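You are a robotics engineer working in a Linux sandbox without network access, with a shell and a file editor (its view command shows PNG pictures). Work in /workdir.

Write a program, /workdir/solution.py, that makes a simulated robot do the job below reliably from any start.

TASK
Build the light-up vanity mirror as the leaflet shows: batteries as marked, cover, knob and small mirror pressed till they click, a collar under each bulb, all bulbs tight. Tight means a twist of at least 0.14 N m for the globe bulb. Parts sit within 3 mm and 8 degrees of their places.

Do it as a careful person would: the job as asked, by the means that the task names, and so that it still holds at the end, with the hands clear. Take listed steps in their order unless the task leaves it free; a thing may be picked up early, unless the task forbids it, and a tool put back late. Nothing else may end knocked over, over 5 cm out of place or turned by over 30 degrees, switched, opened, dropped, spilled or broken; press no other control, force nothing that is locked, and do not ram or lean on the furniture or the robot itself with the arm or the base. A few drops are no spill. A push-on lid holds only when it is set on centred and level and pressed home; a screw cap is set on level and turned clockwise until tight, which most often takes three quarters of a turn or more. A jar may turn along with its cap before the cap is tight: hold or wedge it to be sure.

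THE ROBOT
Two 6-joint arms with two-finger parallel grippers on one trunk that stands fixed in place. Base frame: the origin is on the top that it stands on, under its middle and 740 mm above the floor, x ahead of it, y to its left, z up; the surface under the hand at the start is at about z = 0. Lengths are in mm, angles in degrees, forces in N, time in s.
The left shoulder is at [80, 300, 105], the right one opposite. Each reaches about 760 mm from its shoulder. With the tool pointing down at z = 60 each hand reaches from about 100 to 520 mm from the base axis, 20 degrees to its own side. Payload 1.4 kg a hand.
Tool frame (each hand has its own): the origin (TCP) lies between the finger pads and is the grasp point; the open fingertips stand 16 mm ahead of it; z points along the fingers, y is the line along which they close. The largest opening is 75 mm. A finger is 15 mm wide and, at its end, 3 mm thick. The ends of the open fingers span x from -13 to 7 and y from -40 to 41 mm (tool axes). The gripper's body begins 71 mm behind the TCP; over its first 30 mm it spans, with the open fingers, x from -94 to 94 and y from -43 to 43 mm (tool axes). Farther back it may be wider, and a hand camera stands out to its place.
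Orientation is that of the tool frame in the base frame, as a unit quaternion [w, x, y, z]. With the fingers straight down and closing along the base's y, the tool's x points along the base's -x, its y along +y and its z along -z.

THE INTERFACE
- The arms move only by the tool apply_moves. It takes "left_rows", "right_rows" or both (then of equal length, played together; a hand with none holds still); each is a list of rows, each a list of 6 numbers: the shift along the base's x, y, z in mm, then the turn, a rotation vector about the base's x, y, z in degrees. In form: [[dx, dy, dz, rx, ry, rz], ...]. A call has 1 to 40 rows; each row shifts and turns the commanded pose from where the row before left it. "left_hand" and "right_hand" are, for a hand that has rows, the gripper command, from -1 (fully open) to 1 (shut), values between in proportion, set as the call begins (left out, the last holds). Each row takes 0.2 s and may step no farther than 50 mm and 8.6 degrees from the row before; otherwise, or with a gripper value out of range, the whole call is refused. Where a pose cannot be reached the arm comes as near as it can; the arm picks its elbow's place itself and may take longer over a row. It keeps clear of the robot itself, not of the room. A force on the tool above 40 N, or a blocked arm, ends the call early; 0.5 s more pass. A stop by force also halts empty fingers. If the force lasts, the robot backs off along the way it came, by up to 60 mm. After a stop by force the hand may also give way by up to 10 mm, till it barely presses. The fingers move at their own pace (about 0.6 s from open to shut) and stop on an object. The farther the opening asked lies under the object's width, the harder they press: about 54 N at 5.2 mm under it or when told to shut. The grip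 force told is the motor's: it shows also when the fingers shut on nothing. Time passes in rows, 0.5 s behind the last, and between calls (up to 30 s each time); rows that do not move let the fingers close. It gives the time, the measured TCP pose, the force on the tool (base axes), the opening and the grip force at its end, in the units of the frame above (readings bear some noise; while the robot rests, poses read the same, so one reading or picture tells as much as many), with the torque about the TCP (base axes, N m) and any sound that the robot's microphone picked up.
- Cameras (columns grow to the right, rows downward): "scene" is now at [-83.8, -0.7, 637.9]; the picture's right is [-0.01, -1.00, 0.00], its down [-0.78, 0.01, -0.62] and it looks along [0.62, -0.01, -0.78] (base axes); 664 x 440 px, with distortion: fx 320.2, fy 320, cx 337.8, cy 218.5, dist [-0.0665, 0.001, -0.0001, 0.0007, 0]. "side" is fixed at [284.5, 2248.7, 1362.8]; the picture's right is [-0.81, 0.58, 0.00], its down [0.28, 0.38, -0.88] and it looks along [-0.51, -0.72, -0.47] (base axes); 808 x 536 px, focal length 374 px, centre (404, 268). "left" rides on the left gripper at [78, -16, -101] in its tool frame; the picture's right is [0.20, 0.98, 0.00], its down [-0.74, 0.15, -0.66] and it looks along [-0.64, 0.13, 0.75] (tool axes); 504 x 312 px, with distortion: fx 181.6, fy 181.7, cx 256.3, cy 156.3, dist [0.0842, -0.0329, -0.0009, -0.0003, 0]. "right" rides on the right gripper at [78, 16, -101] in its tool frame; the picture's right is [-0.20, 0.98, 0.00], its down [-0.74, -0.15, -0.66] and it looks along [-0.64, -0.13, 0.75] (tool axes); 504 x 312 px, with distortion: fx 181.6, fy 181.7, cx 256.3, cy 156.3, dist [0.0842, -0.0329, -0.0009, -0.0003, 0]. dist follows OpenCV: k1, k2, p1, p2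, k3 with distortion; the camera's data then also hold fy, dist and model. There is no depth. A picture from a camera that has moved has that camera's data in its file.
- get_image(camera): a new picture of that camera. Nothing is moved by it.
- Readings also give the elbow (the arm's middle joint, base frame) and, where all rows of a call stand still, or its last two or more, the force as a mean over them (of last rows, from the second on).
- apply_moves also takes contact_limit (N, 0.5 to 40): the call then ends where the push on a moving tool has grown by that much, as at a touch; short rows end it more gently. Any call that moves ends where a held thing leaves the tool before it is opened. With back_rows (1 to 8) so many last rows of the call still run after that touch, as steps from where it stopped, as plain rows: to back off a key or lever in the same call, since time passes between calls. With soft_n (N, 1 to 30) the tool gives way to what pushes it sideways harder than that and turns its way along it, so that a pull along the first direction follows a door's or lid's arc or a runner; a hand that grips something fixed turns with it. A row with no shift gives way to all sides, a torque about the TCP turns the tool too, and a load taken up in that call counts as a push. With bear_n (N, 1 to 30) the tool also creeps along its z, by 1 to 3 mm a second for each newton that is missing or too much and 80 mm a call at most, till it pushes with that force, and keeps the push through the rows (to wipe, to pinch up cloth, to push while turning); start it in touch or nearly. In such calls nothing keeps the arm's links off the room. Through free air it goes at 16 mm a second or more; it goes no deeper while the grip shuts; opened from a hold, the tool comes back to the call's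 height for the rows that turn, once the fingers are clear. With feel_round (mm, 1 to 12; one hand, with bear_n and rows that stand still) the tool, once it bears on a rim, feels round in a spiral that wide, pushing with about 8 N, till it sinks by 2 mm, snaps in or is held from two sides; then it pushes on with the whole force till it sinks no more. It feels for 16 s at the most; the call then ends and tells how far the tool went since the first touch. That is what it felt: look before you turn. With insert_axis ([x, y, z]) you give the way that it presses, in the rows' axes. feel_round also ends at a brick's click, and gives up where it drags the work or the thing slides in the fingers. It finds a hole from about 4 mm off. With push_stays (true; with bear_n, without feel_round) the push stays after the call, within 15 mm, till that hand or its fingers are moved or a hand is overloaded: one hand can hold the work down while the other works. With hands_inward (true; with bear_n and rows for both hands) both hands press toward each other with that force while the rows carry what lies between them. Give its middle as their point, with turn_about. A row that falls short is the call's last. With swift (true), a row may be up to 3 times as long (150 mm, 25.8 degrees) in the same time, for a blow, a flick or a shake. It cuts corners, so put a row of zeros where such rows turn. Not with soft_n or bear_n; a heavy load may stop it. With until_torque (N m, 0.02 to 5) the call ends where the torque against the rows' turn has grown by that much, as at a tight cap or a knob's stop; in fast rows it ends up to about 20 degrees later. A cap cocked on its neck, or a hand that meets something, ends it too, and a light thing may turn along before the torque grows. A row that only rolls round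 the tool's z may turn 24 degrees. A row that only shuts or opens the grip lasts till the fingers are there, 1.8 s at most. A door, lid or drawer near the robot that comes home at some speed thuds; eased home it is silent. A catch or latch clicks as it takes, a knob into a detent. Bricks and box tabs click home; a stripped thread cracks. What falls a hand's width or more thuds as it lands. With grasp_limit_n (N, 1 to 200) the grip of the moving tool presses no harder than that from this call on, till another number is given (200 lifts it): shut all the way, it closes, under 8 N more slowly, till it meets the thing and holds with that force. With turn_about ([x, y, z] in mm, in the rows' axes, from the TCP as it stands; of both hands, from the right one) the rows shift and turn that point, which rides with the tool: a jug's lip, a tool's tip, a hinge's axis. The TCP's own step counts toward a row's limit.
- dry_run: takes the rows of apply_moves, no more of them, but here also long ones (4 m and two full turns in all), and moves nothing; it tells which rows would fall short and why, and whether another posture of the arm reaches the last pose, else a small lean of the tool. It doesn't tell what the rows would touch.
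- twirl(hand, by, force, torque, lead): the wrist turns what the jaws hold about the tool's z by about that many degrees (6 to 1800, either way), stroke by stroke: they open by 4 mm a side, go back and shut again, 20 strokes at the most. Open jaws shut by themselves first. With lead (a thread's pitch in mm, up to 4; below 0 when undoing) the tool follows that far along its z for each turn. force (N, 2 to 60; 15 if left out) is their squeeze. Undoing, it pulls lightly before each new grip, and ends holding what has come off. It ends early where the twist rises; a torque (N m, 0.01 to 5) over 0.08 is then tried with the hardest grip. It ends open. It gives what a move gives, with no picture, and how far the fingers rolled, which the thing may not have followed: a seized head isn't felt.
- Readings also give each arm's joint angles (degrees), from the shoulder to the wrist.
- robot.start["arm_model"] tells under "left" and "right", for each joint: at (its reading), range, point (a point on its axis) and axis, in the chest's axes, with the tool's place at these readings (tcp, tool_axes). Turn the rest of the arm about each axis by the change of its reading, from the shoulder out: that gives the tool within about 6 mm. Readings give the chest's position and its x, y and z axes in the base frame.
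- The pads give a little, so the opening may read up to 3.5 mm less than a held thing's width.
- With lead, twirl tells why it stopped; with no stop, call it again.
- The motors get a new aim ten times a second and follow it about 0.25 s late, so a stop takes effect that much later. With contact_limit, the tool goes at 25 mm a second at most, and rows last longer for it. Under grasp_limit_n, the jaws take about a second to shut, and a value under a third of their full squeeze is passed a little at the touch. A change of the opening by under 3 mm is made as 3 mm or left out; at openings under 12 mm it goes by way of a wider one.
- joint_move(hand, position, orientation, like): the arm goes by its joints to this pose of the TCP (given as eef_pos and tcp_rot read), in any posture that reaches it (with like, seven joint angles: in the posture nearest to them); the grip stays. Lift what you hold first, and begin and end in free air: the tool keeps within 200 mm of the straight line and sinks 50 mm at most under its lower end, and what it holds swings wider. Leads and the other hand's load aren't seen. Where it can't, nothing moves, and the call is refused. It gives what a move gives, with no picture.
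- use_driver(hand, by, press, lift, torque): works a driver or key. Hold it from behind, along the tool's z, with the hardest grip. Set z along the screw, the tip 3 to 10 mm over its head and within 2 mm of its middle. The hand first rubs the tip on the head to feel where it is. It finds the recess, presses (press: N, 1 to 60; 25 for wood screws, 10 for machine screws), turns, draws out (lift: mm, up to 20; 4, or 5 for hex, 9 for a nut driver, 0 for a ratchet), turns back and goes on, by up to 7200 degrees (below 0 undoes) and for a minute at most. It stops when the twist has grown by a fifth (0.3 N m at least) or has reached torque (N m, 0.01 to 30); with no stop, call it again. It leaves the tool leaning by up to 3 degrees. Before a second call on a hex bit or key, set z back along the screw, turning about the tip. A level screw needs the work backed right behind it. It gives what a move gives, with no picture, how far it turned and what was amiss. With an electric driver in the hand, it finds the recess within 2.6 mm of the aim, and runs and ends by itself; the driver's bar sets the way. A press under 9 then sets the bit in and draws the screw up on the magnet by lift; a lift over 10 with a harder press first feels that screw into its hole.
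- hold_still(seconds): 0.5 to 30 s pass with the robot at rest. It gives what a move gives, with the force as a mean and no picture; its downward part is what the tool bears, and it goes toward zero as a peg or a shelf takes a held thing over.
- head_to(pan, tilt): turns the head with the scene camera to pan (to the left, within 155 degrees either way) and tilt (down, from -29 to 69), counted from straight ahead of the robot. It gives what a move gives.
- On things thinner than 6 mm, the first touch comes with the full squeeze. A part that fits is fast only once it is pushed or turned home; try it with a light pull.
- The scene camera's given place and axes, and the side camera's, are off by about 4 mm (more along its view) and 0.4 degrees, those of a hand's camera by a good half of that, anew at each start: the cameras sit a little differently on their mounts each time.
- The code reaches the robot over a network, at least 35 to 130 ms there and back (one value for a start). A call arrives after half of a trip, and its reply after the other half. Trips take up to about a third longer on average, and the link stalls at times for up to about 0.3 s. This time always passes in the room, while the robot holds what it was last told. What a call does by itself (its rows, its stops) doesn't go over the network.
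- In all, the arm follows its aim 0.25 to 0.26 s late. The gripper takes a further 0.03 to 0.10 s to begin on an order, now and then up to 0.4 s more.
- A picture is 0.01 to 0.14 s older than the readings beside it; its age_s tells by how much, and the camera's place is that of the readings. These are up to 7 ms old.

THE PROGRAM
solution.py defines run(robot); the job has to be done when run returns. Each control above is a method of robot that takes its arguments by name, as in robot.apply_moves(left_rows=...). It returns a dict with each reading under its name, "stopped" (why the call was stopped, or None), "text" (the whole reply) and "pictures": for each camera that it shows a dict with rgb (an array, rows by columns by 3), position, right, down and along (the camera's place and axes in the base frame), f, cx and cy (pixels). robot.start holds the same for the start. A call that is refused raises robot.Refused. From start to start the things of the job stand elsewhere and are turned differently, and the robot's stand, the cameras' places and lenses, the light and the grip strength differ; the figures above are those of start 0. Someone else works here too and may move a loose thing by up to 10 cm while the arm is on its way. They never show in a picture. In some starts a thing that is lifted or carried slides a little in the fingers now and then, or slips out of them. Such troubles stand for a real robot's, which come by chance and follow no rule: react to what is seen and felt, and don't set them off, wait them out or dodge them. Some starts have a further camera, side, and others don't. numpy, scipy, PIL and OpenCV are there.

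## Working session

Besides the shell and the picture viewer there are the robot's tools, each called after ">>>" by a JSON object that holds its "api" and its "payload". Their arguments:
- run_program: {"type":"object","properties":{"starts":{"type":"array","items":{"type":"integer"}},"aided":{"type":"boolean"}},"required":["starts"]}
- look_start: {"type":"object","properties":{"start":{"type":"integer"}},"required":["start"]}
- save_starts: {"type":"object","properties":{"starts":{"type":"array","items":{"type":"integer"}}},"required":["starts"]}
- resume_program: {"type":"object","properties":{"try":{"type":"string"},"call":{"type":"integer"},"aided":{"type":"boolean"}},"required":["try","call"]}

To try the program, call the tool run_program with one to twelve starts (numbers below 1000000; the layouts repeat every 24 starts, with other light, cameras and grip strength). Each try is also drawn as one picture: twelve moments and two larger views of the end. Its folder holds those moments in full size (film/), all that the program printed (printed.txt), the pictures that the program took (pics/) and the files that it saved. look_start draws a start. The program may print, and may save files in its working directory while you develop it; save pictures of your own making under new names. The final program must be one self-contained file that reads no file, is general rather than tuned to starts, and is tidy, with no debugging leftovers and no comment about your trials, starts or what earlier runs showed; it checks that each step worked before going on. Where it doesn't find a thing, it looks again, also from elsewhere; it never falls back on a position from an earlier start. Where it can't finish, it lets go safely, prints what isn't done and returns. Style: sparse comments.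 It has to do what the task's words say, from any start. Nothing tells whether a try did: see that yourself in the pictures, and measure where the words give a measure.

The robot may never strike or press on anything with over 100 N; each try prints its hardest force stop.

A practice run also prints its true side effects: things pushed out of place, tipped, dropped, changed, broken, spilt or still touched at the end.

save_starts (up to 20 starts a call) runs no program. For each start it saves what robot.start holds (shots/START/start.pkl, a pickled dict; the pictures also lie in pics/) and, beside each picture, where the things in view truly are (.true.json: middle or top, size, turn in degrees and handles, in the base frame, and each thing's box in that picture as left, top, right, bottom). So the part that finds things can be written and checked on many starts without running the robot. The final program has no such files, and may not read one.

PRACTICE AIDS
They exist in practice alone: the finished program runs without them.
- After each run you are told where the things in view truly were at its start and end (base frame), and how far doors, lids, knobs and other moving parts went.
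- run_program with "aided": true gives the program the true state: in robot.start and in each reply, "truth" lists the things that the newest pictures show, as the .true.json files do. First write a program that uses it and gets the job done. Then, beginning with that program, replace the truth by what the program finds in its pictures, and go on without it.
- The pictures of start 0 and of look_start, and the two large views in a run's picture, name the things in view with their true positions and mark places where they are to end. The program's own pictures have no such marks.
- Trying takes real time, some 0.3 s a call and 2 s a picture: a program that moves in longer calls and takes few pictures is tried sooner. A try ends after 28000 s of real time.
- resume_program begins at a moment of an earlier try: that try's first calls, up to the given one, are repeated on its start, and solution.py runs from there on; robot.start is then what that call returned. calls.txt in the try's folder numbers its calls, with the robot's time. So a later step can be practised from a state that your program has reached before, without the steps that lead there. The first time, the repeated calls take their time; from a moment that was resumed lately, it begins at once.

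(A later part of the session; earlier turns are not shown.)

>>> {"api": "run_program", "payload": {"starts": [95,75], "aided": true}}

```text
start 95: the program ran to its end; ended at 479 s after 216 calls; force stops 0; side effects: none; picture: runs/043_start95/film.png
truly, at the start (base frame, mm): bulb collar middle [461.0, 849.0, 17.0], turned -84.0 degrees; bulb collar middle [493.0, 253.0, 17.0], turned -11.0 degrees; globe bulb middle [132.0, 876.0, 17.0], turned -73.0 degrees; globe bulb middle [472.0, 788.0, 25.0], turned 50.0 degrees; globe bulb middle [492.0, 193.0, 25.0], turned 89.0 degrees; globe bulb middle [425.0, 170.0, 25.0], turned -166.0 degrees; globe bulb middle [408.0, 252.0, 25.0], turned 73.0 degrees; battery cover middle [250.0, 926.0, 18.0], turned -89.0 degrees; magnifying mirror middle [424.0, 88.0, 15.0], turned -70.0 degrees; pink pyjama shorts middle [326.0, -84.0, 34.0], its own corners (two of the hem, then the upper outer ends) [[336.0, -38.0, 1.0], [207.0, -47.0, 1.0], [208.0, -151.0, 5.0], [356.0, -177.0, 2.0]], the middle of its top edge [250.0, -104.0, 1.0], 18% lying open; craft board middle [400.0, 520.0, 15.0], turned -90.0 degrees; leaflet middle [544.0, 520.0, 141.0], turned -90.0 degrees; mirror frame middle [295.0, 520.0, 29.0], turned -90.0 degrees
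truly, at the end (base frame, mm): bulb collar middle [461.0, 849.0, 17.0], turned -84.0 degrees; bulb collar middle [316.0, 835.0, 17.0], turned -179.0 degrees; bulb collar middle [392.0, 657.0, 39.0], turned -122.0 degrees; globe bulb middle [132.0, 876.0, 17.0], turned -73.0 degrees; globe bulb middle [380.0, 905.0, 25.0], turned 165.0 degrees; globe bulb middle [472.0, 789.0, 25.0], turned 50.0 degrees; globe bulb middle [392.0, 658.0, 65.0], turned -76.0 degrees; battery cover middle [250.0, 926.0, 18.0], turned -89.0 degrees; mirror frame middle [295.0, 520.0, 29.0], turned -90.0 degrees; craft board middle [400.0, 520.0, 15.0], turned -90.0 degrees; leaflet middle [544.0, 520.0, 141.0], turned -90.0 degrees; pink pyjama shorts middle [326.0, -84.0, 34.0], its own corners (two of the hem, then the upper outer ends) [[336.0, -38.0, 1.0], [207.0, -47.0, 1.0], [208.0, -151.0, 5.0], [356.0, -177.0, 2.0]], the middle of its top edge [250.0, -104.0, 1.0], 18% lying open
the mirror is built

start 75: the program ran to its end; ended at 435 s after 192 calls; force stops 0; side effects: none; picture: runs/043_start75/film.png
truly, at the start (base frame, mm): bulb collar middle [345.0, 519.0, 15.0], turned -89.0 degrees; bulb collar middle [325.0, 442.0, 17.0], turned 176.0 degrees; bulb collar middle [250.0, -248.0, 17.0], turned -90.0 degrees; bulb collar middle [321.0, -216.0, 17.0], turned -48.0 degrees; bulb collar middle [420.0, -248.0, 17.0], turned -90.0 degrees; globe bulb middle [178.0, 447.0, 17.0], turned 77.0 degrees; globe bulb middle [335.0, 310.0, 44.0], turned -90.0 degrees; globe bulb middle [494.0, 379.0, 25.0], turned -177.0 degrees; globe bulb middle [250.0, -170.0, 44.0], turned -90.0 degrees; globe bulb middle [155.0, -185.0, 16.0], turned -122.0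 degrees; globe bulb middle [477.0, -177.0, 25.0], turned 63.0 degrees; battery middle [235.0, -323.0, 15.0], turned -90.0 degrees; battery middle [360.0, -322.0, 15.0], turned -100.0 degrees; battery middle [328.0, -407.0, 7.0], turned 38.0 degrees; battery cover middle [488.0, 457.0, 18.0], turned -3.0 degrees; dimmer knob middle [263.0, -384.0, 8.0], turned 172.0 degrees
truly, at the end (base frame, mm): bulb collar middle [252.0, 461.0, 17.0], turned -48.0 degrees; bulb collar middle [345.0, 519.0, 15.0], turned -89.0 degrees; bulb collar middle [442.0, 208.0, 39.0], turned 41.0 degrees; bulb collar middle [250.0, -248.0, 17.0], turned -90.0 degrees; bulb collar middle [321.0, -216.0, 17.0], turned -48.0 degrees; bulb collar middle [420.0, -248.0, 17.0], turned -90.0 degrees; globe bulb middle [178.0, 447.0, 17.0], turned 77.0 degrees; globe bulb middle [442.0, 208.0, 65.0], turned -165.0 degrees; globe bulb middle [494.0, 379.0, 25.0], turned -177.0 degrees; globe bulb middle [250.0, -170.0, 44.0], turned -90.0 degrees; globe bulb middle [155.0, -185.0, 16.0], turned -122.0 degrees; globe bulb middle [477.0, -177.0, 25.0], turned 63.0 degrees; battery middle [235.0, -323.0, 15.0], turned -90.0 degrees; battery middle [360.0, -322.0, 15.0], turned -100.0 degrees; battery middle [328.0, -407.0, 7.0], turned 38.0 degrees; battery cover middle [488.0, 457.0, 18.0], turned -3.0 degrees
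the mirror is built
```

```bash
cd /workdir && cp dev/solution_040.py solution.py; for s in 95 75; do echo == $s; sed -n '/sweep/,$p' runs/043_start$s/log.txt | cut -c1-220; done; sed -n 55,116p src/c_room.py
```

```text
== 95
  sweep left 21.3 28 tilt 25 [ 41.6  44.5 -36.2  74.3  24.7 -69.9] [ 45.4  32.6 -15.6  48.8   0.2   2.3] [ 48.9  44.  -35.7  73.7 -22.3  68.8]
    stroke 156 28 tq [ 6. -1.  7.] tool [-8.4  1.2 -3.8] F [3.8 0.8 3. ] open 39.0 15.2 globe [7.1 6.6 0.8] eff [139.4 118.4 -51.2  -1.6   8.   14.1] fix [-1.2 -9.3 -3.1]
      seen globe [5.7 5.7 2.8] 0.21 157
    stroke 162 28 tq [ 23. -18.  11.] tool [-29.9  -8.4   2.7] F [-3.1 -6.1 -0.2] open 38.7 15.2 globe [ 5.7  6.1 -1.2] eff [103.6  39.3  12.4  -6.5  17.2  13.7] fix [-1.2 -9.3 -3.1]
      seen globe [2.9 5.3 2.1] 0.30 163
    stroke 168 28 tq [14. -9.  2.] tool [-15.5  -3.1   5.5] F [ 0.3 -3.7 -1. ] open 39.0 14.9 globe [ 6.7  6.6 -0.8] eff [115.9  98.1 -69.8  -0.4  17.5   8.9] fix [-1.3 -9.3 -3.1]
      seen globe [ 6.8  6.  -0.2] 0.27 169
    stroke 174 28 tq [ 30. -10.   5.] tool [-30.5   2.1   9.4] F [-0.9 -5.7 -0.3] open 39.0 15.0 globe [ 6.6  6.7 -0.1] eff [112.7 112.  -69.8  -0.   17.    7.1] fix [-1.3 -9.3 -3.1]
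      seen globe [6.6 5.7 0.9] 0.35 175
    stroke 180 28 tq [-13.   7.   8.] tool [  9.6   1.5 -13.7] F [ 0.3 -3.2  0.1] open 39.0 15.1 globe [ 8.3  7.6 -0.2] eff [142.6 131.1 -69.8   5.9  16.   17. ] fix [-1.3 -9.3 -3.1]
      seen globe [ 9.6  6.3 -0. ] 0.32 181
    stroke 186 28 tq [5. 0. 9.] tool [-8.2  1.7 -6. ] F [-0.6 -4.7  0.2] open 39.0 15.1 globe [7.9 7.  0.1] eff [126.3 126.  -69.8   2.2  18.4  10.2] fix [-1.3 -9.3 -3.1]
      seen globe [7.9 5.5 2.5] 0.26 187
    stroke 192 28 tq [10. -1. 10.] tool [-13.1   2.7  -4.7] F [-1.3 -5.8 -0.6] open 39.0 15.8 globe [7.8 7.  0.4] eff [126.  129.9 -69.8   1.2  17.5   7.1] fix [-1.3 -9.3 -3.1]
      seen globe [7.8 7.2 2.2] 0.29 193
    stroke 198 28 tq [20. -2.  7.] tool [-20.5   5.6   1.8] F [-1.2 -2.5  0.2] open 39.0 15.4 globe [0.3 1.9 2.6] eff [ 67.7 123.5 -69.8  11.7 -10.3   5.8] fix [-1.1 -1.4 -0.3]
      seen globe [0.3 0.3 2. ] 0.60 199
    stroke 203 8 tq [16. 20. 30.] tool [-34.    9.7 -17.4] F [ 0.7 -0.8  0. ] open 39.0 15.1 globe [-1.3  0.5  4.9] eff [ 61.9 128.8 -59.1   4.  -19.5  22.4] fix [-1.1 -1.4 -0.3]
      seen globe [0.6 0.3 4.1] 0.52 204
    stroke 208 8 tq [ 4.  6. 43.] tool [-23.9   2.5 -36.4] F [-1.1 -3.1 -0.2] open 39.0 15.0 globe [-1.9  0.7  5.3] eff [  30.4  157.  -103.9    7.6  -12.6   44.6] fix [-1.1 -1.4 -0.3]
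      seen globe [-0.3  0.4  4.8] 0.49 209
  screw True 1150 idle 0.03 7 11 2 5 8 9 10 7 30 43 true [97, 138, 65] y-76 t0
MB 383
PRINT the mirror is built
  resync left [-0.   0.4 -0.8  0.4 -0.  -0. ] lead [-0.2  0.9 -0.9  0.6  0.3 -0.1] 0.8s
  resync right [-0.1 -0.4 -0.5 -0.3 -0.8 -0. ] lead [-0.2 -0.2  0.1 -0.2 -0.  -0.2] 0.8s
END call 216 clock 479.0 real 625 cpu 41 MB 383
== 75
  sweep left 27.1 32 tilt 17 [-14.2  30.3 -14.3  71.1  16.8 -78.9] [-13.1  24.8  -5.4  54.   -0.4   1.7] [-12.1  30.1 -14.   70.5 -16.5  77.2]
    stroke 138 32 tq [-1. -5.  7.] tool [-6.8 -1.  -5.3] F [-3.8  0.3  1.3] open 39.0 14.7 globe [0.5 0.4 4.6] eff [ 22.8 107.3 -63.7   8.2 -11.5  14.7] fix [-0.4 -0.1  0.1]
      seen globe [0.2 0.1 4. ] 0.50 139
    stroke 144 32 tq [2. 2. 1.] tool [ 1.6  2.  -1.5] F [-0.3  0.6 -0.1] open 39.0 15.4 globe [1.2 0.5 5. ] eff [ 27.  114.4 -56.5   7.1 -10.   12.6] fix [-0.1  0.   0.1]
      seen globe [-0.3  0.1  4.7] 0.56 145
    stroke 150 32 tq [-3. -6.  8.] tool [-8.1 -3.1 -5.9] F [-2.9 -0.5  0. ] open 39.0 15.3 globe [0.6 0.1 5.2] eff [  4.4 101.2 -37.1   5.5  -4.5  11.8] fix [-0.1 -0.5  0.1]
      seen globe [0.4 0.2 5. ] 0.55 151
    stroke 156 32 tq [-4. -8. 10.] tool [-10.6  -4.1  -7.2] F [-2.9  0.9  0.5] open 39.0 15.8 globe [0.5 0.  5.6] eff [  4.3 117.1 -53.2   7.4  -5.7  12.2] fix [-0.1 -0.3  0.1]
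      seen globe [0.2 0.1 5.3] 0.50 157
    stroke 162 32 tq [-3. -3.  4.] tool [-4. -3. -3.] F [-3.7  1.1  0.5] open 39.0 15.9 globe [ 0.6 -0.1  5.2] eff [ 20.7 116.2 -59.5   9.8 -11.5  17.5] fix [0.2 0.2 0. ]
      seen globe [0.8 0.1 4. ] 0.50 163
    stroke 168 32 tq [-1.  4.  6.] tool [ 2.1 -0.9 -6.9] F [-3.2 -0.4 -0.2] open 39.0 14.9 globe [-0.3 -0.2  6.5] eff [ 14.3 138.4 -63.5   9.2 -15.7  18.3] fix [-0.2 -0.   0. ]
      seen globe [0.3 0.1 5. ] 0.50 169
    stroke 174 31 tq [  5. -17.  18.] tool [-21.9   3.  -12.2] F [-3.9  1.2 -0.2] open 39.0 16.0 globe [-0.8 -0.3  6.4] eff [  8.2 120.9 -44.3   8.7 -15.5  31. ] fix [0.2 0.4 0.1]
      seen globe [-0.5  0.2  5.5] 0.50 175
    stroke 179 8 tq [ 1. -1. 34.] tool [-11.3  -0.6 -32.1] F [0.  0.3 0.5] open 39.0 15.5 globe [1.9 0.2 5.3] eff [ 32.8  72.7  12.    5.2 -13.4  47. ] fix [0.2 0.4 0.1]
      seen globe [1.6 0.2 5. ] 0.52 180
    stroke 184 8 tq [ 5.  1. 32.] tool [-13.    3.2 -29.5] F [-0.6 -0.7  0.6] open 39.0 15.4 globe [-0.8 -1.   6. ] eff [ 28.2  99.  -24.6   0.2 -21.9  47.7] fix [0.2 0.4 0.1]
      seen globe [-0.4  0.3  5.2] 0.50 185
  screw True 1150 idle 0.03 7 1 8 10 4 6 18 34 32 true [97, 138, 65] y-165 t0
MB 419
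PRINT the mirror is built
  resync right [-0.2 -0.3  0.4  0.4 -0.3 -0.5] lead [ 0.2  0.1 -0.1  0.2 -0.3 -0. ] 0.9s
END call 192 clock 434.5 real 532 cpu 21 MB 419
    middle = (profile[0, 1] + profile[-1, 1]) / 2
    return Solid(T @ pose(middle * Z), (profile[:, 0].max(), profile[-1, 1] - middle), profile=profile - [0, middle])


def beads(a, b, radius, count):
    return np.c_[np.linspace(a, b, count), np.full(count, radius)]


def finger_balls():
    rows = []
    for z, thick, count in ((14, 2, 3), (9, 2.6, 4), (2, 3.6, 5), (-7, 5.5, 6), (-17, 9, 6),
                            (-29, 14, 5), (-43, 20, 4), (-58, 24, 5)):
        r, back = max(2, thick / 2), np.interp(z, [-55, -40, 16], [-94, -58, -3])
        rows.append(beads((7 - r, thick / 2, z), (back + r, thick / 2, z), r, count))
    return np.vstack(rows)


FINGER = finger_balls()
PALM = np.vstack([beads((-78, y, -80), (-8, y, -80), 17, 3) for y in (-26, 0, 26)]
                 + [beads((-44, 0, -115), (-44, 0, -165), 32, 2)])


def hand_balls(arm, opening):
    side = FINGER + [0, opening / 2, 0, 0]
    lens = arm.given_mount[:3, 3] - 20 * arm.given_mount[:3, 2]
    return np.vstack([side, side * [1, -1, 1, 1], PALM, np.r_[lens, 19]])


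def carried(T, balls):
    centres = apply(T, balls[:, :3])
    return np.concatenate([centres, np.broadcast_to(balls[:, 3:], centres.shape[:-1] + (1,))], -1)


LINK_BALLS = [(1, beads((0, 0, 150), (0, 0, 264), 44, 3)), (2, beads((30, 0, 55), (245, 0, 60), 40, 5)),
              (3, beads((20, 0, 0), (74, 0, 65), 40, 2))]


def body_balls(arm, a, hand):
    F = arm.base() @ links(a)
    return np.concatenate([carried(F[..., i, :, :], b) for i, b in LINK_BALLS + [(6, hand)]], -2)


def inner_room(a, hand):
    """How much nearer the hand may come to the arm's own upper link."""
    F = links(a)
    p = apply(inv(F[..., 1, :, :]) @ F[..., 6, :, :], hand[:, :3])
    p[..., 2] -= np.clip(p[..., 2], 0, 264)
    return (norm(p, axis=-1) - hand[:, 3]).min(-1) - 48


def clearance(balls, solids, table=True):
    """The least distance, for each set of balls, from the table and the solids."""
    centres, radii = balls[..., :3], balls[..., 3]
    least = np.minimum(centres[..., 2] - radii, 45) if table else np.full(radii.shape, 45.)
    for solid in solids:
        near = ((centres - solid.T[:3, 3]) ** 2).sum(-1) < (solid.reach + radii + least) ** 2
        least[near] = np.minimum(least[near], solid.distance(centres[near]) - radii[near])
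    return least.min(-1)


# ------------------------------------------------- the kit, in the frame's axes
```

```bash
cd /workdir && cat src/f_bench.py
```

```text
# ------------------------------------- the bench: what is where, and getting about

class Bench:
    """Tracks the frame and the arms' errors in one Kalman filter, and plans free moves."""

    def __init__(self, robot):
        self.robot, self.random = robot, np.random.default_rng(0)
        n = len(ERROR_MEAN)
        self.x = np.r_[ERROR_MEAN, ERROR_MEAN, 0, 0, 0]
        self.P = np.diag(np.r_[ERROR_SD, ERROR_SD, 0, 0, 0] ** 2)
        self.slots = {'left': np.arange(n), 'right': np.arange(n, 2 * n)}
        self.arms = [Arm(robot, 'left', self.x[:n]), Arm(robot, 'right', self.x[n:2 * n])]
        self.board, self.surveyed, self.parts, self.seats = None, False, [], []
        self.suspects, self.missed, self.snags, self.searches = [], [], [], 0
        self.mishaps = (Trouble, robot.Refused, ValueError, IndexError)
        for arm in self.arms:
            self.gauge(arm, robot.start['pictures'][arm.name]['rgb'])

    def frame(self, x=None):
        x = self.x[-3:] if x is None else x
        return pose((x[0], x[1], 0)) @ turn(Z, x[2])

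    def doubt(self, shift, spin):
        self.P[-3:, -3:] += np.diag([shift, shift, spin]) ** 2

    def other(self, arm):
        return self.arms[arm is self.arms[0]]

    def nearest(self, T):
        return min(self.arms, key=lambda arm: norm((T - arm.foot)[:2, 3]))

    def arm_solids(self, arm, a):
        balls = body_balls(arm, a, np.array([[-10, 0, -80, 115.]]))
        return [Solid(pose(ball[:3]), (0, 0, 0), ball[3]) for ball in balls]

    def solids(self, arm, without=()):
        solids = [Solid(pose((-10, 0, 300)), (60, 300))]
        for a in self.arms:
            solids += [Solid(a.base() @ pose((5, 0, 70)), (52, 70)), Solid(a.base(), (24, 79, 47), 25)]
        if arm:
            solids += self.arm_solids(self.other(arm), self.other(arm).angles())
        if self.board is None:
            return solids + [Solid(pose(), (900, 1500, 125)), Solid(pose((1000, 0, 0)), (490, 1500, 280))]
        solids += board_solids(self.board) + frame_solids(self.frame())
        if arm:
            leaflet = board_solids(self.board)[1]
            solids += [Solid(leaflet.T, leaflet.half, 18), *clutter(self.board)]
            solids += [Solid(pose(), (900, 1500, 90))] * (not self.surveyed)
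        return solids + [s for part in self.parts if part not in without and not part.holder
                         for s in part.solids()]

    def hand(self, arm, opening=None):
        balls = hand_balls(arm, arm.opening if opening is None else opening)
        return np.vstack([balls, carried(arm.held.T, arm.held.balls)]) if arm.held else balls

    def room(self, arm, a, hand=None, solids=None):
        hand = self.hand(arm) if hand is None else hand
        outer = clearance(body_balls(arm, a, hand), self.solids(arm) if solids is None else solids)
        return np.minimum(outer, inner_room(a, hand) + 10)

    def route(self, arm, goal):
        """The shortest path in joint angles that keeps clear, else the least tight one, else None."""
        start, hand, solids = arm.angles(), self.hand(arm), self.solids(arm)
        ends = self.room(arm, np.array([start, goal]), hand, solids)
        inside = lambda a: np.clip(a, LOW + 4, HIGH - 4)
        up = lambda a, k: inside(a + k * np.array([0, -1, -.2, .2, 0, 0]))
        folded = lambda a: np.r_[a[0], HOME[1:4], a[4:]]
        near = lambda a, spread: inside(a + self.random.normal(0, spread, 6))
        vias = [[]] + [via for k in (4, 9, 16, 26) for via in
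                       ([up(start, k)], [up(goal, k)], [up(start, k), up(goal, k)],
                        [up((start + goal) / 2, k)], [up(start, k), folded(goal)],
                        [folded(start), up(goal, k)])]
        vias += [[up(start, k), folded(start), folded(goal), up(goal, k)] for k in (9, 22)]
        vias += [[up(start, 5), near((start + goal) / 2, 25), up(goal, 5)] for _ in range(40)]
        vias += [[near(up(start, 16), 7), near(arm.home, 15), near(up(goal, 16), 7)] for _ in range(20)]
        corners = [np.array([start, *via, goal]) for via in vias]
        best = (-14, None)
        for c in sorted(corners, key=lambda c: norm(np.diff(c, axis=0) * [1, 1, 1, .6, .5, .4], axis=1).sum()):
            path = np.vstack([np.linspace(a, b, int(abs(b - a).max() / 2.5) + 2)[1:] for a, b in zip(c, c[1:])])
            way = np.cumsum(norm(np.diff(forward(np.vstack([start, path]))[:, :3, 3], axis=0), axis=1))
            need = np.minimum(26, np.minimum(ends[0] + .25 * way, ends[1] + .25 * (way[-1] - way)))
            spare = (self.room(arm, path, hand, solids) - need).min()
            if spare > -3:
                return path
            if spare > best[0]:
                best = (spare, path)
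        return best[1]

    def travel(self, arm, goal, rest=1):
        path = self.route(arm, goal)
        if path is None:
            raise Trouble('no free way')
        arm.learn(arm.glide(path, rest=rest))

    def park(self, arm):
        if abs(arm.angles() - arm.home).max() > 4:
            self.travel(arm, arm.home, 0)

    def lookouts(self, arm, target, distance, tilt, count=2500):
        """Joint angles from which the camera sees the target above the fingertips."""
        draw = lambda a, b: self.random.uniform(a, b, count)
        T = (pose(target) @ turn(Z, draw(0, 360)) @ turn(Y, 180 - tilt * np.sqrt(draw(0, 1)))
             @ turn(Z, draw(0, 360)) @ pose(np.outer(draw(*distance), -Z))
             @ turn(X, draw(-28, -14)) @ turn(Y, draw(-22, 22)))
        a = arm.solve(T @ inv(arm.mount()))
        keep = (arm.margin(a) > 4) & (stretch(a) < .1)
        return a[keep], T[keep]

    def visit(self, arm, a, cost):
        """Go to the cheapest of these joint angles that there is a way to; tells whether there was one."""
        a = a[np.argsort(cost + .1 * norm((a - arm.angles()) * [1, 1, 1, .6, .5, .4], axis=1))][:600]
        for goal in a[self.room(arm, a) > 28][:18:3]:
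            if (path := self.route(arm, goal)) is not None:
                arm.learn(arm.glide(path, rest=1))
                return True
        return False

    def face(self, arm, target, distance, tilt=60):
        self.park(self.other(arm))
        a, T = self.lookouts(arm, target, distance, tilt)
        return self.visit(arm, a, angle(T[:, :3, 3] - target, Z))

    def blank(self, arm, rgb=None):
        view = View(arm, np.zeros((*arm.size, 3)) if rgb is None else rgb, arm.camera(arm.state(), arm.errors))
        view.block(carried(arm.tool(), group) for group in hand_groups(arm, arm.opening))
        return view

    def snap(self, arm):
        view = self.blank(arm, self.robot.get_image(camera=arm.name)['pictures'][arm.name]['rgb'])
        for a in self.arms:
            balls = body_balls(a, a.angles(), np.array([[-20, 0, -75, 95.]]))
            view.block([balls[:3], balls[3:8]] + ([] if a is arm else [balls[8:]]))
        return view

    def look(self, arm):
        view = self.snap(arm)
        self.register(view)
        return view

    def register(self, view, slack=1):
        """Correct the filter by the frame's edges, if the view shows enough of them."""
        arm, frame = view.arm, self.frame()
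        slots = np.r_[self.slots[arm.name], np.arange(len(self.x) - 3, len(self.x))]
        self.P[slots[:6], slots[:6]] += .012 ** 2
        self.doubt(.05, .02)
        seen_as = lambda x: frame @ inv(self.frame(x[-3:])) @ arm.camera(view.state, x[:-3])
        view.T = guess = seen_as(self.x[slots])
        view.local, view.sure = None, False
        H = np.zeros((6, len(self.x)))
        H[:, slots] = np.array([gap(seen_as(self.x[slots] + .01 * e), guess) for e in np.eye(len(slots))]).T / .01
        slack = max(slack, min(14, 30 * view.vagueness()))
        S = H @ self.P @ H.T + (slack * np.diag([.3] * 3 + [.07] * 3)) ** 2
        probes = apply(frame, PROBES)
        shown = view.shows(probes)
        if shown.sum() < 25:
            return False
        steps = self.random.multivariate_normal(np.zeros(6), S, 12)
        blur = np.mean([norm(view.project(probes[shown], moved(guess, s)) - view.project(probes[shown]), axis=1)
                        for s in steps])
        trial = copy.copy(view)
        trial.depth = view.depth.copy()
        trial.block([arm.held.spheres(arm.tool())] if arm.held else [])
        starts = [guess] + ([moved(guess, self.search(trial, S))] if blur > 4 else [])
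        fits = [self.match(trial, start, S, (5, 3, 2, 2) if blur > 1.5 else (3, 2, 2)) for start in starts]
        T, told, good, total = max(fits, key=lambda fit: (fit[2] ** 2 / (fit[3] + 5)).sum())
        step = gap(T, guess)
        view.quality = good.sum(), total.sum(), step @ np.linalg.solve(S, step)
        shift = norm(apply(T @ inv(guess), probes[shown]) - probes[shown], axis=1).mean()
        fair = good.sum() > max(20, .4 * total.sum()) and (good > .25 * (total - 3)).all()
        sure = good.sum() > .5 * total.sum() and (good > np.maximum(12, .45 * total)).all()
        if not (sure or fair and shift < 5) or view.quality[2] > 45:
            return False
        view.T, view.sure = T, sure
        gain = self.P @ H.T @ np.linalg.inv(S)
        self.x += gain @ step
        self.P -= gain @ (S - np.linalg.inv(np.linalg.inv(S) + told / 2)) @ gain.T
        self.P = (self.P + self.P.T) / 2
        view.local = inv(frame) @ view.T
        view.T = self.frame() @ view.local
        self.follow()
        return True

    def fitted(self):
        return [part for part in self.parts if part.place is not None]

    def follow(self):
        for part in self.fitted():
            part.T = self.frame() @ part.sitting()

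    def match(self, view, start, S, reaches):
        """Fit the frame's edges from one start, leaving out what the parts hide."""
        trial = copy.copy(view)
        trial.T, trial.depth = start, view.depth.copy()
        for part in self.parts:
            if not part.holder:
                ringed = isinstance(part, Collar) and part.place is not None
                trial.block([part.spheres(None)], np.max if ringed else np.min)
        result = fit_frame(trial, self.frame(), view.T, S, reaches)
        return trial.T, *result

    def search(self, view, S):
        """A rough camera correction, by ever narrower random draws."""
        mean, spread = np.zeros(6), S * 1.5
        for blur, count in ((3, 2500), (2, 1000), (1.5, 600), (1, 600)):
            steps = self.random.multivariate_normal(mean, spread, count)
            score = probe_scores(view, inv(moved(view.T, steps)) @ self.frame(), self.fitted(), blur)
            top = steps[np.argsort(-score)[:14]]
            mean, spread = top[0], np.cov(top.T) * .6 + spread * .03
        return mean

    def find_frame(self, view):
        """Look for the frame anywhere on the table."""
        spots = np.array(list(itertools.product(range(150, 560, 12), range(-800, 800, 12), range(-30, 31, 10))))
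        spots = spots[view.shows(spots * [1, 1, 0])]
        frames = pose(spots * [1, 1, 0]) @ turn(Z, spots[:, 2])
        score = np.concatenate([probe_scores(view, inv(view.T) @ T, self.fitted(), 2.5)
                                for T in np.array_split(frames, len(frames) // 2000 + 1)]) if len(spots) else []
        x, P = self.x.copy(), self.P.copy()
        for _ in range(3):
            if not len(spots) or score.max() < .3:
                break
            best = spots[score.argmax()]
            self.x[-3:], self.P[-3:], self.P[:, -3:] = best, 0, 0
            self.doubt(25, 5)
            self.follow()
            if self.register(view) and view.quality[0] > max(70, .55 * view.quality[1]):
                return True
            self.x[:], self.P, view.local, view.sure = x, P.copy(), None, False
            self.follow()
            score[norm(spots[:, :2] - best[:2], axis=1) < 40] = 0
        return False

    def balance(self, view):
        points = apply(self.frame(), PROBES[PROBE_TONES > 0])
        colours = sample(view.rgb, view.project(points[view.shows(points)]))
        view.arm.white = np.percentile(colours, 65, axis=0).astype(np.float32)
        view.maps = {}

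    def gauge(self, arm, rgb):
        """Place the camera on the hand by the outline of the open fingers."""
        slots, view = self.slots[arm.name][23:29], View(arm, rgb, arm.mount())
        points, tangents, outward = finger_edges(arm.opening)
        information, shift = np.diag(ERROR_SD[23:29] ** -2), np.zeros(6)
        for reach in (6, 4, 3, 2):
            found, n, strength, _ = view.edges(points, tangents, outward, 'light', 1, reach)
            residuals = lambda x: ((view.project(points, moved(view.T, x)) - found) * n).sum(1)[strength > .025]
            x, told, r = solve_pose(residuals, 6, information, -shift, reach / 5, 3)
            shift, view.T = shift + x, moved(view.T, x)
        if (abs(r) < .4).sum() > 35:
            self.x[slots] = shift
            self.P[np.ix_(slots, slots)] = np.linalg.inv(information + told / 2)

    def unfold(self):
        for arm in self.arms:
            arm.glide(np.linspace(arm.angles(), arm.angles() - [0, 12, 0, 0, 0, 0], 4)[1:])
            arm.glide(np.linspace(arm.angles(), arm.home, 20)[1:], **{f'{arm.name}_hand': .9})

    def calibrate(self):
        """Find the frame, and learn each arm's errors by looking at it from all round."""
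        for y, x in ((150, 280), (450, 280), (-200, 280), (-500, 280), (0, 200), (300, 380), (650, 250),
                     (-300, 380), (100, 400), (-700, 250)):
            arm = self.arms[y < 0]
            if self.face(arm, np.array([x, y, 0.]), (380, 460), 45) and self.find_frame(view := self.snap(arm)):
                break
            self.park(arm)
        else:
            raise Trouble('the mirror frame is not to be seen')
        self.board, views = self.frame(), [view]
        for arm in (arm, self.other(arm)):
            self.park(self.other(arm))
            taken = np.zeros((0, 6))
            for k in range(9):
                middle = apply(self.frame(), [(-30, 0, 30)])[0]
                a, T = self.lookouts(arm, middle, (340, 520) if k < 2 else (220, 420), 58, 6000)
                novelty = norm((a[:, None] - taken) * [1, 1, 1, 1, 1, .6], axis=2).min(1, initial=90)
                if not self.visit(arm, a, .025 * angle(T[:, :3, 3] - middle, Z) ** 2 - novelty):
                    continue
                view = self.snap(arm)
                if self.register(view):
                    self.balance(view)
                    views.append(view)
                    self.board = self.frame()
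                taken = np.vstack([taken, arm.angles()])
                if sum(v.arm is arm for v in views) >= 6:
                    break
        return views

    def cells(self, on_frame=False, beyond=0):
        cells = apply(self.board, spots(range(-320 - beyond, 281, 25), range(-525 - beyond, 526 + beyond, 25), 20))
        free = clearance(np.c_[cells + 40 * Z, 0 * cells[:, 0]][:, None], self.solids(None, self.parts)) > 0
        free &= np.min([norm(cells - arm.foot[:3, 3], axis=1) for arm in self.arms], 0) < 780
        free &= on_frame | (frame_solids(self.frame())[0].distance(cells) > 0)
        return cells[free & (cells[:, 0] > -.4 * beyond)]

    def survey(self, cells):
        """Pictures that show each of the cells from two or more places."""
        need, views = np.full(len(cells), 1.5), []

        def worth(T):
            sight = T[..., None, :3, 3] - cells
            far = norm(sight, axis=-1)
            hidden = np.any([board_solids(self.board)[1].distance(cells + k * sight) < 10 for k in (.15, .35, .6)], 0)
            return np.minimum(1, (330 / far) ** 2 * (sight[..., 2] / far) ** 1.5) * ~hidden

        for arm in sorted(self.arms, key=lambda a: abs(a.angles() - a.home).max() < 4):
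            own = cells[:, 1] * arm.foot[1, 3] > 0
            if not own.any():
                continue
            self.park(self.other(arm))
            targets = self.random.choice(cells[own], 70)
            a, T = map(np.concatenate, zip(*(self.lookouts(arm, t, (230, 380), 60, 150) for t in targets)))
            keep = self.random.permutation(len(a))[:500]
            keep = keep[self.room(arm, a[keep]) > 40]
            a, T = a[keep], T[keep]
            blank = self.blank(arm)
            p = apply(inv(T), cells)
            gives = worth(T) * blank.shows(apply(blank.T, p.reshape(-1, 3)).reshape(p.shape))
            gives *= gives > .15
            for _ in range(8 + len(cells) // 400):
                gain = np.minimum(gives, need)[:, own].sum(1)
                if not len(gain) or gain.max() < 9:
                    break
                best = (gain - .05 * norm(a - arm.angles(), axis=1)).argmax()
                if self.visit(arm, a[best, None], 0):
                    views.append(self.look(arm))
                    need = np.maximum(0, need - gives[best] * views[-1].shows(cells))
                gives[norm(T[:, :3, 3] - T[best, :3, 3], axis=1) < 70] = 0
        self.surveyed = True
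        return views
```

```bash
cd /workdir && cat src/d_sight.py; sed -n 116,150p src/c_room.py; sed -n '/== seat 12/,/sweep/p' runs/043_start95/log.txt | cut -c1-200; ls runs/043_start95 runs/043_start95/pics | grep -v json | tr '\n' ' '
```

```text
# ---------------------------------------------------------------- pictures

def sample(image, uv):
    flat = np.nan_to_num(uv, nan=-9).reshape(-1, 2).astype(np.float32)
    count = len(flat)
    grid = np.resize(flat, (count // 512 + 1, 512, 2))
    values = cv2.remap(image, grid, None, cv2.INTER_LINEAR)
    return values.reshape(-1, *image.shape[2:])[:count].reshape(uv.shape[:-1] + image.shape[2:])


class View:
    """A picture of a hand camera with its pose, and what blocks its sight."""

    def __init__(self, arm, rgb, T):
        self.arm, self.T, self.local, self.sure, self.quality = arm, T, None, False, (0, 0, 0)
        self.state, self.opening = arm.state(), arm.opening
        self.rgb = cv2.GaussianBlur(rgb.astype(np.float32), (0, 0), .6)
        self.depth = np.zeros(rgb.shape[:2], np.float32)
        self.depth[2:-2, 2:-2] = 5000
        self.maps = {}

    def vagueness(self):
        return stretch(self.state[0]) * (self.local is None)

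    def project(self, points, T=None):
        T = self.T if T is None else T
        return self.image_of((points - T[:3, 3]) @ T[:3, :3])

    def image_of(self, p):
        fx, fy, cx, cy, (k1, k2, p1, p2, _) = self.arm.lens
        z = np.maximum(p[..., 2], 1e-3)
        x, y = p[..., 0] / z, p[..., 1] / z
        r = x * x + y * y
        g = np.where(r < 2.7, 1 + k1 * r + k2 * r * r, 9)
        uv = np.stack([fx * (x * g + 2 * p1 * x * y + p2 * (r + 2 * x * x)) + cx,
                       fy * (y * g + p1 * (r + 2 * y * y) + 2 * p2 * x * y) + cy], -1)
        return np.clip(uv, -999, 1999)

    def block(self, groups, reckon=np.min):
        """Hide what lies behind each group of balls."""
        around = circle(10)
        for balls in groups:
            p = (balls[:, :3] - self.T[:3, 3]) @ self.T[:3, :3]
            seen = (p[:, 2] > balls[:, 3]) & (p[:, 2] > .45 * norm(p, axis=1))
            if not seen.any():
                continue
            p, radii = p[seen], balls[seen, 3]
            u = unit(np.cross(p, [.01, 1, 0]))
            rim = around[:, :1, None] * u + around[:, 1:2, None] * unit(np.cross(p, u))
            rim = p + rim * radii[:, None] * 1.1
            rim[..., 2] = np.maximum(rim[..., 2], norm(rim[..., :2], axis=-1) / 1.64)
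            mask = np.zeros(self.depth.shape, np.uint8)
            hull = cv2.convexHull(self.image_of(rim).reshape(-1, 2).round().astype(np.int32))
            cv2.fillConvexPoly(mask, hull, 1)
            self.depth[mask > 0] = np.minimum(self.depth[mask > 0], reckon(norm(p, axis=1)))

    def shows(self, points, uv=None):
        uv = self.project(points) if uv is None else uv
        column = np.clip(uv[..., 0] + .5, 0, self.depth.shape[1] - 1).astype(int)
        row = np.clip(uv[..., 1] + .5, 0, self.depth.shape[0] - 1).astype(int)
        return self.depth[row, column] > norm(points - self.T[:3, 3], axis=-1)

    def map(self, name):
        if name not in self.maps:
            self.maps[name] = COLOURS[name](*np.moveaxis(self.rgb / self.arm.white + .04, 2, 0)).astype(np.float32)
        return self.maps[name]

    def edges(self, points, tangents, outward, colour, kind, reach):
        """Search across each point for a rise (1), a fall (-1), either (0) or a line (2)."""
        uv = self.project(points)
        t = self.project(points + .5 * tangents) - uv
        n = unit(t[:, ::-1] * [-1, 1])
        width = 6 * ((self.project(points + .5 * outward) - uv) * n).sum(1)
        n *= np.sign(width)[:, None]
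        stride = n * np.clip(abs(width) / 3, 1, 2.5 if kind == 2 else 1)[:, None]
        steps = np.arange(-reach - 2, reach + 2.01, .5)
        line = uv[:, None] + steps[:, None] * stride[:, None]
        values = sample(self.map(colour), line)
        rise = values[:, 5:-3] - values[:, 3:-5]
        if kind == 2:
            left, right = values[:, :-8], values[:, 8:]
            strength = values[:, 4:-4] - np.maximum(left, right) / 2 - (left + right) / 4
        else:
            strength = kind * rise if kind else norm(rise, axis=-1)
        steps = steps[4:-4]
        strength = strength * self.shows(points[:, None], line[:, 4:-4])
        inner = strength[:, 1:-1]
        crest = inner * (inner >= strength[:, :-2]) * (inner >= strength[:, 2:])
        best = (crest * np.exp(-.5 * (steps[1:-1] / reach) ** 2)).argmax(1) + 1
        a, b, c = (strength[np.arange(len(uv)), best + k] for k in (-1, 0, 1))
        found = uv + (steps[best] + (a - c) / 4 / np.minimum(a - 2 * b + c, -1e-6))[:, None] * stride
        shown = self.shows(points, uv + 1.5 * n) & self.shows(points, uv - 1.5 * n)
        return found, n, np.where(shown & (b >= a) & (b >= c), b, 0), shown & (abs(width) > .7 * kind)


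def exposure(g):
    return np.percentile(g[::4, ::4], 90)


COLOURS = {
    'light': lambda r, g, b: (r + g + b) / 3 / exposure(g),
    'tones': lambda r, g, b: np.dstack([(r + g + b) / 3, 2 * (r - g), 1.5 * (g - b)]) / exposure(g),
    'warm': lambda r, g, b: np.log(np.sqrt(r * g) / b),
    'gold': lambda r, g, b: np.clip(np.log(g / b) / .35 - .3, 0, 1),
    'pink': lambda r, g, b: np.clip((np.log(r / g) - .9 * np.log(g / b)) / .11 - .4, 0, 1),
    'red': lambda r, g, b: np.clip(np.log(r / g) / .6, 0, 1),
    'blue': lambda r, g, b: np.clip(np.log(b / r) / .4 - .3, 0, 1),
    'white': lambda r, g, b: (np.clip(g / exposure(g) / .2 - 2.2, 0, 1)
                              * np.clip(2 - np.hypot(np.log(r / g), np.log(g / b)) / .12, 0, 1)),
    'slope': lambda r, g, b: np.dstack(np.gradient(cv2.GaussianBlur((r + g + b) / 3 / exposure(g), (0, 0), .7))[::-1]),
}


def hand_groups(arm, opening):
    """The hand as a few convex pieces, a little enlarged."""
    z = FINGER[:, 2]
    groups = [PALM[:9] + [0, 0, 0, 4]]
    for flip in (1, -1):
        side = (FINGER + [0, opening / 2, 0, 2]) * [1, flip, 1, 1]
        groups += [side[z > -10], side[z < -5]]
    return groups


def finger_edges(opening):
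    z, back = np.linspace(14, -22, 19), np.linspace(13, -22, 12)
    lines = [(np.c_[7 + 0 * z, np.interp(z, [-22, -10, 0, 8, 14], [11.2, 6.7, 5, 3.6, 2.4]), z], (.3, 1, 0)),
             (np.c_[np.interp(back, [-22, 0, 13], [-32.7, -17.8, -6.7]), 0 * back, back], -Y),
             (np.linspace((5, 0, 15.5), (-1, 0, 15.5), 5), -Y)]
    rows = [((p + opening / 2 * Y) * flip, unit(np.gradient(p, axis=0)) * flip, 0 * p + np.multiply(out, flip))
            for p, out in lines for flip in ([1, 1, 1], [1, -1, 1])]
    return map(np.vstack, zip(*rows))


def solve_pose(residuals, count, information, mean, scale, rounds=4):
    """Robust Gauss-Newton with a Gaussian prior; gives the values and what the data told."""
    x = np.zeros(count)
    for _ in range(rounds):
        r = residuals(x)
        J = np.array([residuals(x + .01 * e) - r for e in np.eye(count)]).T / .01
        weight = 1 / (1 + (r / scale) ** 2) / (.15 + scale ** 2)
        told = J.T @ (weight[:, None] * J)
        x = x + np.linalg.solve(told + information, information @ (mean - x) - J.T @ (weight * r))
    return x, told, residuals(x)


# --------------------------------------------------- the frame as a landmark

def frame_lines():
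    def run(a, b, outward, count):
        return np.linspace(a, b, count), np.tile(outward, (count, 1))

    holes = [(np.add((*xy, SOCKET_TOP), 7.05 * circle(14)), circle(14)) for xy in SOCKETS]
    floor = [run((x + s * 6.8, y - 8, 31), (x + s * 6.8, y + 12, 31), s * X, 4)
             for x, y in BAYS for s in (1, -1)]
    rim = ([run((x, -100, 32.3), (x, 100, 32.3), X, 24) for x in (-66.3, 119.1)]
           + [run((-60, y, 32.3), (115, y, 32.3), Y, 22) for y in (-106.4, 106.4)])
    sides = ([run((130 * s, -160, 29.3), (130 * s, 160, 29.3), s * X, 24) for s in (1, -1)]
             + [run((-120, 169 * s, 29.3), (120, 169 * s, 29.3), s * Y, 20) for s in (1, -1)])
    return [(*map(np.vstack, zip(*lines)), colour, kind, least) for lines, colour, kind, least in
            ((holes + floor, 'light', 1, .06), (rim, 'warm', 2, .03), (sides, 'light', -1, .05))]


def frame_probes():
    dark = [(*xy, 50) for xy in SOCKETS] * 3 + [(-100, y, 31) for y in range(-60, 130, 10)]
    white = ([(x, y, 30) for x in (-75, -9, 62, 122) for y in (-160, -138, -118, 118, 138, 160)]
             + [(x, y, 30) for x in (-122, -79) for y in range(-160, 161, 20)]
             + [p for xy in SOCKETS for p in np.add((*xy, 50), 10 * circle(4))])
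    grey = [(x, y, 15) for x in range(-120, 121, 30) for y in (-184, 184)]
    return np.array(dark + white + grey, float), np.repeat([-1.5, 1, -.5], [len(dark), len(white), len(grey)])


FRAME_LINES, (PROBES, PROBE_TONES) = frame_lines(), frame_probes()


def probe_scores(view, T, fitted, blur):
    """How well the frame's dark and light spots and the parts on it match, for its poses T in camera axes."""
    def read(points, image):
        p = apply(T, points)
        uv = view.image_of(p)
        seen = view.shows(view.T[:3, 3] + norm(p, axis=-1)[..., None] * Z, uv)
        return sample(cv2.GaussianBlur(image, (0, 0), blur), uv), seen

    covers = [solid for part in fitted for solid in part.solids(part.sitting())]
    bare = clearance(np.c_[PROBES + 8 * Z, 0 * PROBE_TONES][:, None], covers, False) > 0
    tones, seen = read(PROBES[bare], view.map('light'))
    count = seen.sum(-1, keepdims=True) + 1e-6
    a, b = ((v - (v * seen).sum(-1, keepdims=True) / count) * seen for v in (np.log(tones + .1), PROBE_TONES[bare]))
    match = (a * b).sum(-1) / np.sqrt((a * a + .01 * seen).sum(-1) * (b * b).sum(-1) + 1e-9)
    total, share = 0, 1
    for colour in ('gold', 'pink'):
        marks = [np.c_[apply(part.sitting(), points), np.full(len(points), weight / len(points))]
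                 for part in fitted for name, weight, points in part.marks if name == colour]
        if marks:
            marks = np.vstack(marks)
            values, seen = read(marks[:, :3], view.map(colour))
            total, share = total + (values * seen) @ marks[:, 3], share + seen @ np.maximum(marks[:, 3], 0)
    return match * np.minimum(1, count[:, 0] / 70) ** .5 + total / share


def fit_frame(view, frame, guess, spread, reaches):
    """Move the view's camera, within the given covariance, onto the frame's edges.

    Also counts the edge points that are found and in sight, for the frame's x and y apart.
    """
    information = np.linalg.inv(spread)
    for reach in reaches:
        data, in_sight = [], 0
        for points, facing, colour, kind, least in FRAME_LINES:
            points, outward = apply(frame, points), facing @ frame[:3, :3].T
            found, n, strength, shown = view.edges(points, np.cross(outward, Z), outward, colour, kind, reach)
            if kind == -1:
                shown &= ((view.T[:3, 3] - points) * outward).sum(1) < -10
                strength *= shown
            good = strength > least
            data.append((points[good], found[good], n[good], facing[good, :2] ** 2))
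            in_sight = in_sight + shown @ facing[:, :2] ** 2
        points, found, n, ways = map(np.vstack, zip(*data))
        n *= np.minimum(1, norm(points - view.T[:3, 3], axis=1) / 200)[:, None]
        residuals = lambda x: ((view.project(points, moved(view.T, x)) - found) * n).sum(1)
        x, told, r = solve_pose(residuals, 6, information, gap(guess, view.T), reach / 7, 3)
        view.T = moved(view.T, x)
    return told, (abs(r) < .5) @ ways, in_sight

BOARD_TOP, FRAME_TOP, SOCKET_TOP = 8, 30, 50
SOCKETS = [(x, y) for x in (97, 26, -45) for y in (138, -138)]
RACK_HOLES = [(x, y) for x in (-95, -10, 75) for y in (240, -240)]
BAYS = [(-100, y) for y in (-28, 32, 92)]
PEG, SHAFT, HOLDER = (-22, -62), (-100, -115), (-100, 32)
THREAD, TIGHT = 1080, .14


def frame_solids(frame):
    return ([Solid(frame @ pose((0, 0, 19)), (131, 170, 11), floor=True),
             Solid(frame @ pose((26.4, 0, 30)), (94, 108, 2.3), floor=True),
             Solid(frame @ pose((*PEG, 36)), (5, 6)), Solid(frame @ pose((*SHAFT, 35)), (3, 5))]
            + [Solid(frame @ pose((-100, y, 35)), (10.5, 12, 6)) for y in (-58, 2, 62, 122)]
            + [Solid(frame @ pose((*xy, 40)), (12, 10)) for xy in SOCKETS])


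def board_solids(board):
    leaflet = board @ pose((248, 0, 140)) @ turn(Y, 36.1)
    return ([Solid(board @ pose((105, 0, 4)), (250, 440, 4), floor=True),
             Solid(leaflet @ pose((60, 0, 0)), (61, 211, 165)),
             Solid(board @ pose((880, 0, 0)), (500, 2000, 2000))]
            + [Solid(board @ pose((-10, y, 18.5)), (111, 18, 10.5)) for y in (240, -240)])


def clutter(board):
    """Room for whatever else may lie on the table beside the mat."""
    return [Solid(board @ pose((105, y, 0)), (300, 200, 65)) for y in (690, -690)]


def support(board, frame, points):
    """The height of what a thing at these points would rest on."""
    b, f = abs(apply(inv(board @ pose((105, 0, 0))), points)), abs(apply(inv(frame), points))
    height = np.where((b[..., 0] < 250) & (b[..., 1] < 440), BOARD_TOP, 0.)
    return np.where((f[..., 0] < 131) & (f[..., 1] < 170), FRAME_TOP, height)
== seat 12 bulb call 103 clock 242.0 frame [296.1 509.2  -1.8] [[31, 28, 9, 52, 51, 43], [-4, -9, -24, 18, 9, -9]] [[27, 29, 15, 46, 58, 35], [-11, -22, 14, -12, 1, 0]]
RELAY bulb left cost 34 spread 60 tilts 0 0 [ 144.5 -348.8   31.9   14.5   73.6] -> [-203.    19.7   20. ] 18s call 103
  spot 107 0.85 [ 133.6 -351.3   26.2] t74 true [130, -350, 25] y-166 t74
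  spot 109 0.73 [ 134.5 -350.7   24.9] t72 true [130, -350, 25] y-166 t74
  shut 39.0 z 32.4 [-0.  -0.8 -0.1]
  weigh 114 [ 0.6  0.6 -0.9  0.4 -0.1  0.1] 0.59 38.7
  weigh 116 [ 1.4  0.3 -2.5  0.2 -3.2  0.5] 0.59 38.7
PLAN bulb left cost 32 spread 60 tilts 28 45 [-203.    19.7   20.   151.8   73.5] -> [ 97. 138.  78.] 1s call 121
  spot 125 0.74 [-190.3   12.8   16. ] t73 true [-189, 16, 17] y-29 t74
  spot 127 0.67 [-190.2   13.3   16.2] t72 true [-189, 16, 17] y-29 t74
  shut 39.0 z 22.5 [0.2 1.  0.9]
  weigh 132 [-0.4  0.3 -0.5  0.5  1.6 -0.2] 0.72 38.7
  sight 134 [ 98.6 138.4 103.4] lean 1.6 true [99, 138, 103] y-76 t1 | 63/92 0.64
  sight 136 [ 97.8 136.8  88.6] lean 0.8 true [98, 135, 89] y-77 t2 | 65/94 0.61
    peck 3 [ 97.  138.   93.5] -> [ 96.9 138.1  90.2 104.9   0.6] [-2.3, -2.5, 0.1]
    go [ 96.3 139.6  86.2 104.8   0.4] [0.3, 1.0, 3.9]
  sight 141 [ 96.6 138.8  73.1] lean 1.3 true [97, 138, 73] y-77 t0 | 53/77 0.55
  confirm 146 True 0.67 [ 0.6 -0.7  1.1] 2.0 true [97, 138, 73] y-77 t0
  sweep left 21.3 28 tilt 25 [ 41.6  44.5 -36.2  74.3  24.7 -69.9] [ 45.4  32.6 -15.6  48.8   0.2   2.3] [ 48.9  44.  -35.7  73.7 -22.3  68.8]
runs/043_start95: 103.state 74.state calls.txt film film.png hover.pkl log.pkl log.txt pics printed.txt solution.py start.pkl  runs/043_start95/pics: 000_left.png 000_right.png 000_scene.png 008_left.png 012_left.png 016_right.png 021_right.png 025_left.png 029_left.png 034_left.png 036_left.png 040_left.png 043_left.png 045_left.png 048_left.png 050_left.png 055_right.png 058_right.png 062_right.png 065_right.png 067_right.png 069_right.png 072_right.png 074_right.png 078_left.png 080_left.png 083_left.png 085_left.png 088_left.png 090_left.png 093_left.png 095_left.png 097_left.png 102_left.png 104_left.png 110_left.png 112_left.png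 114_left.png 124_left.png 130_left.png 135_left.png 137_left.png 143_left.png 145_left.png 155_left.png 157_left.png 162_left.png 165_left.png 167_left.png 172_left.png 177_left.png 182_left.png 185_left.png 190_left.png 192_left.png 196_left.png 198_left.png 203_left.png 205_left.png 210_left.png 212_left.png 216_left.png 218_left.png 223_left.png 225_left.png 229_left.png 231_left.png 236_left.png 241_left.png 247_left.png 
```

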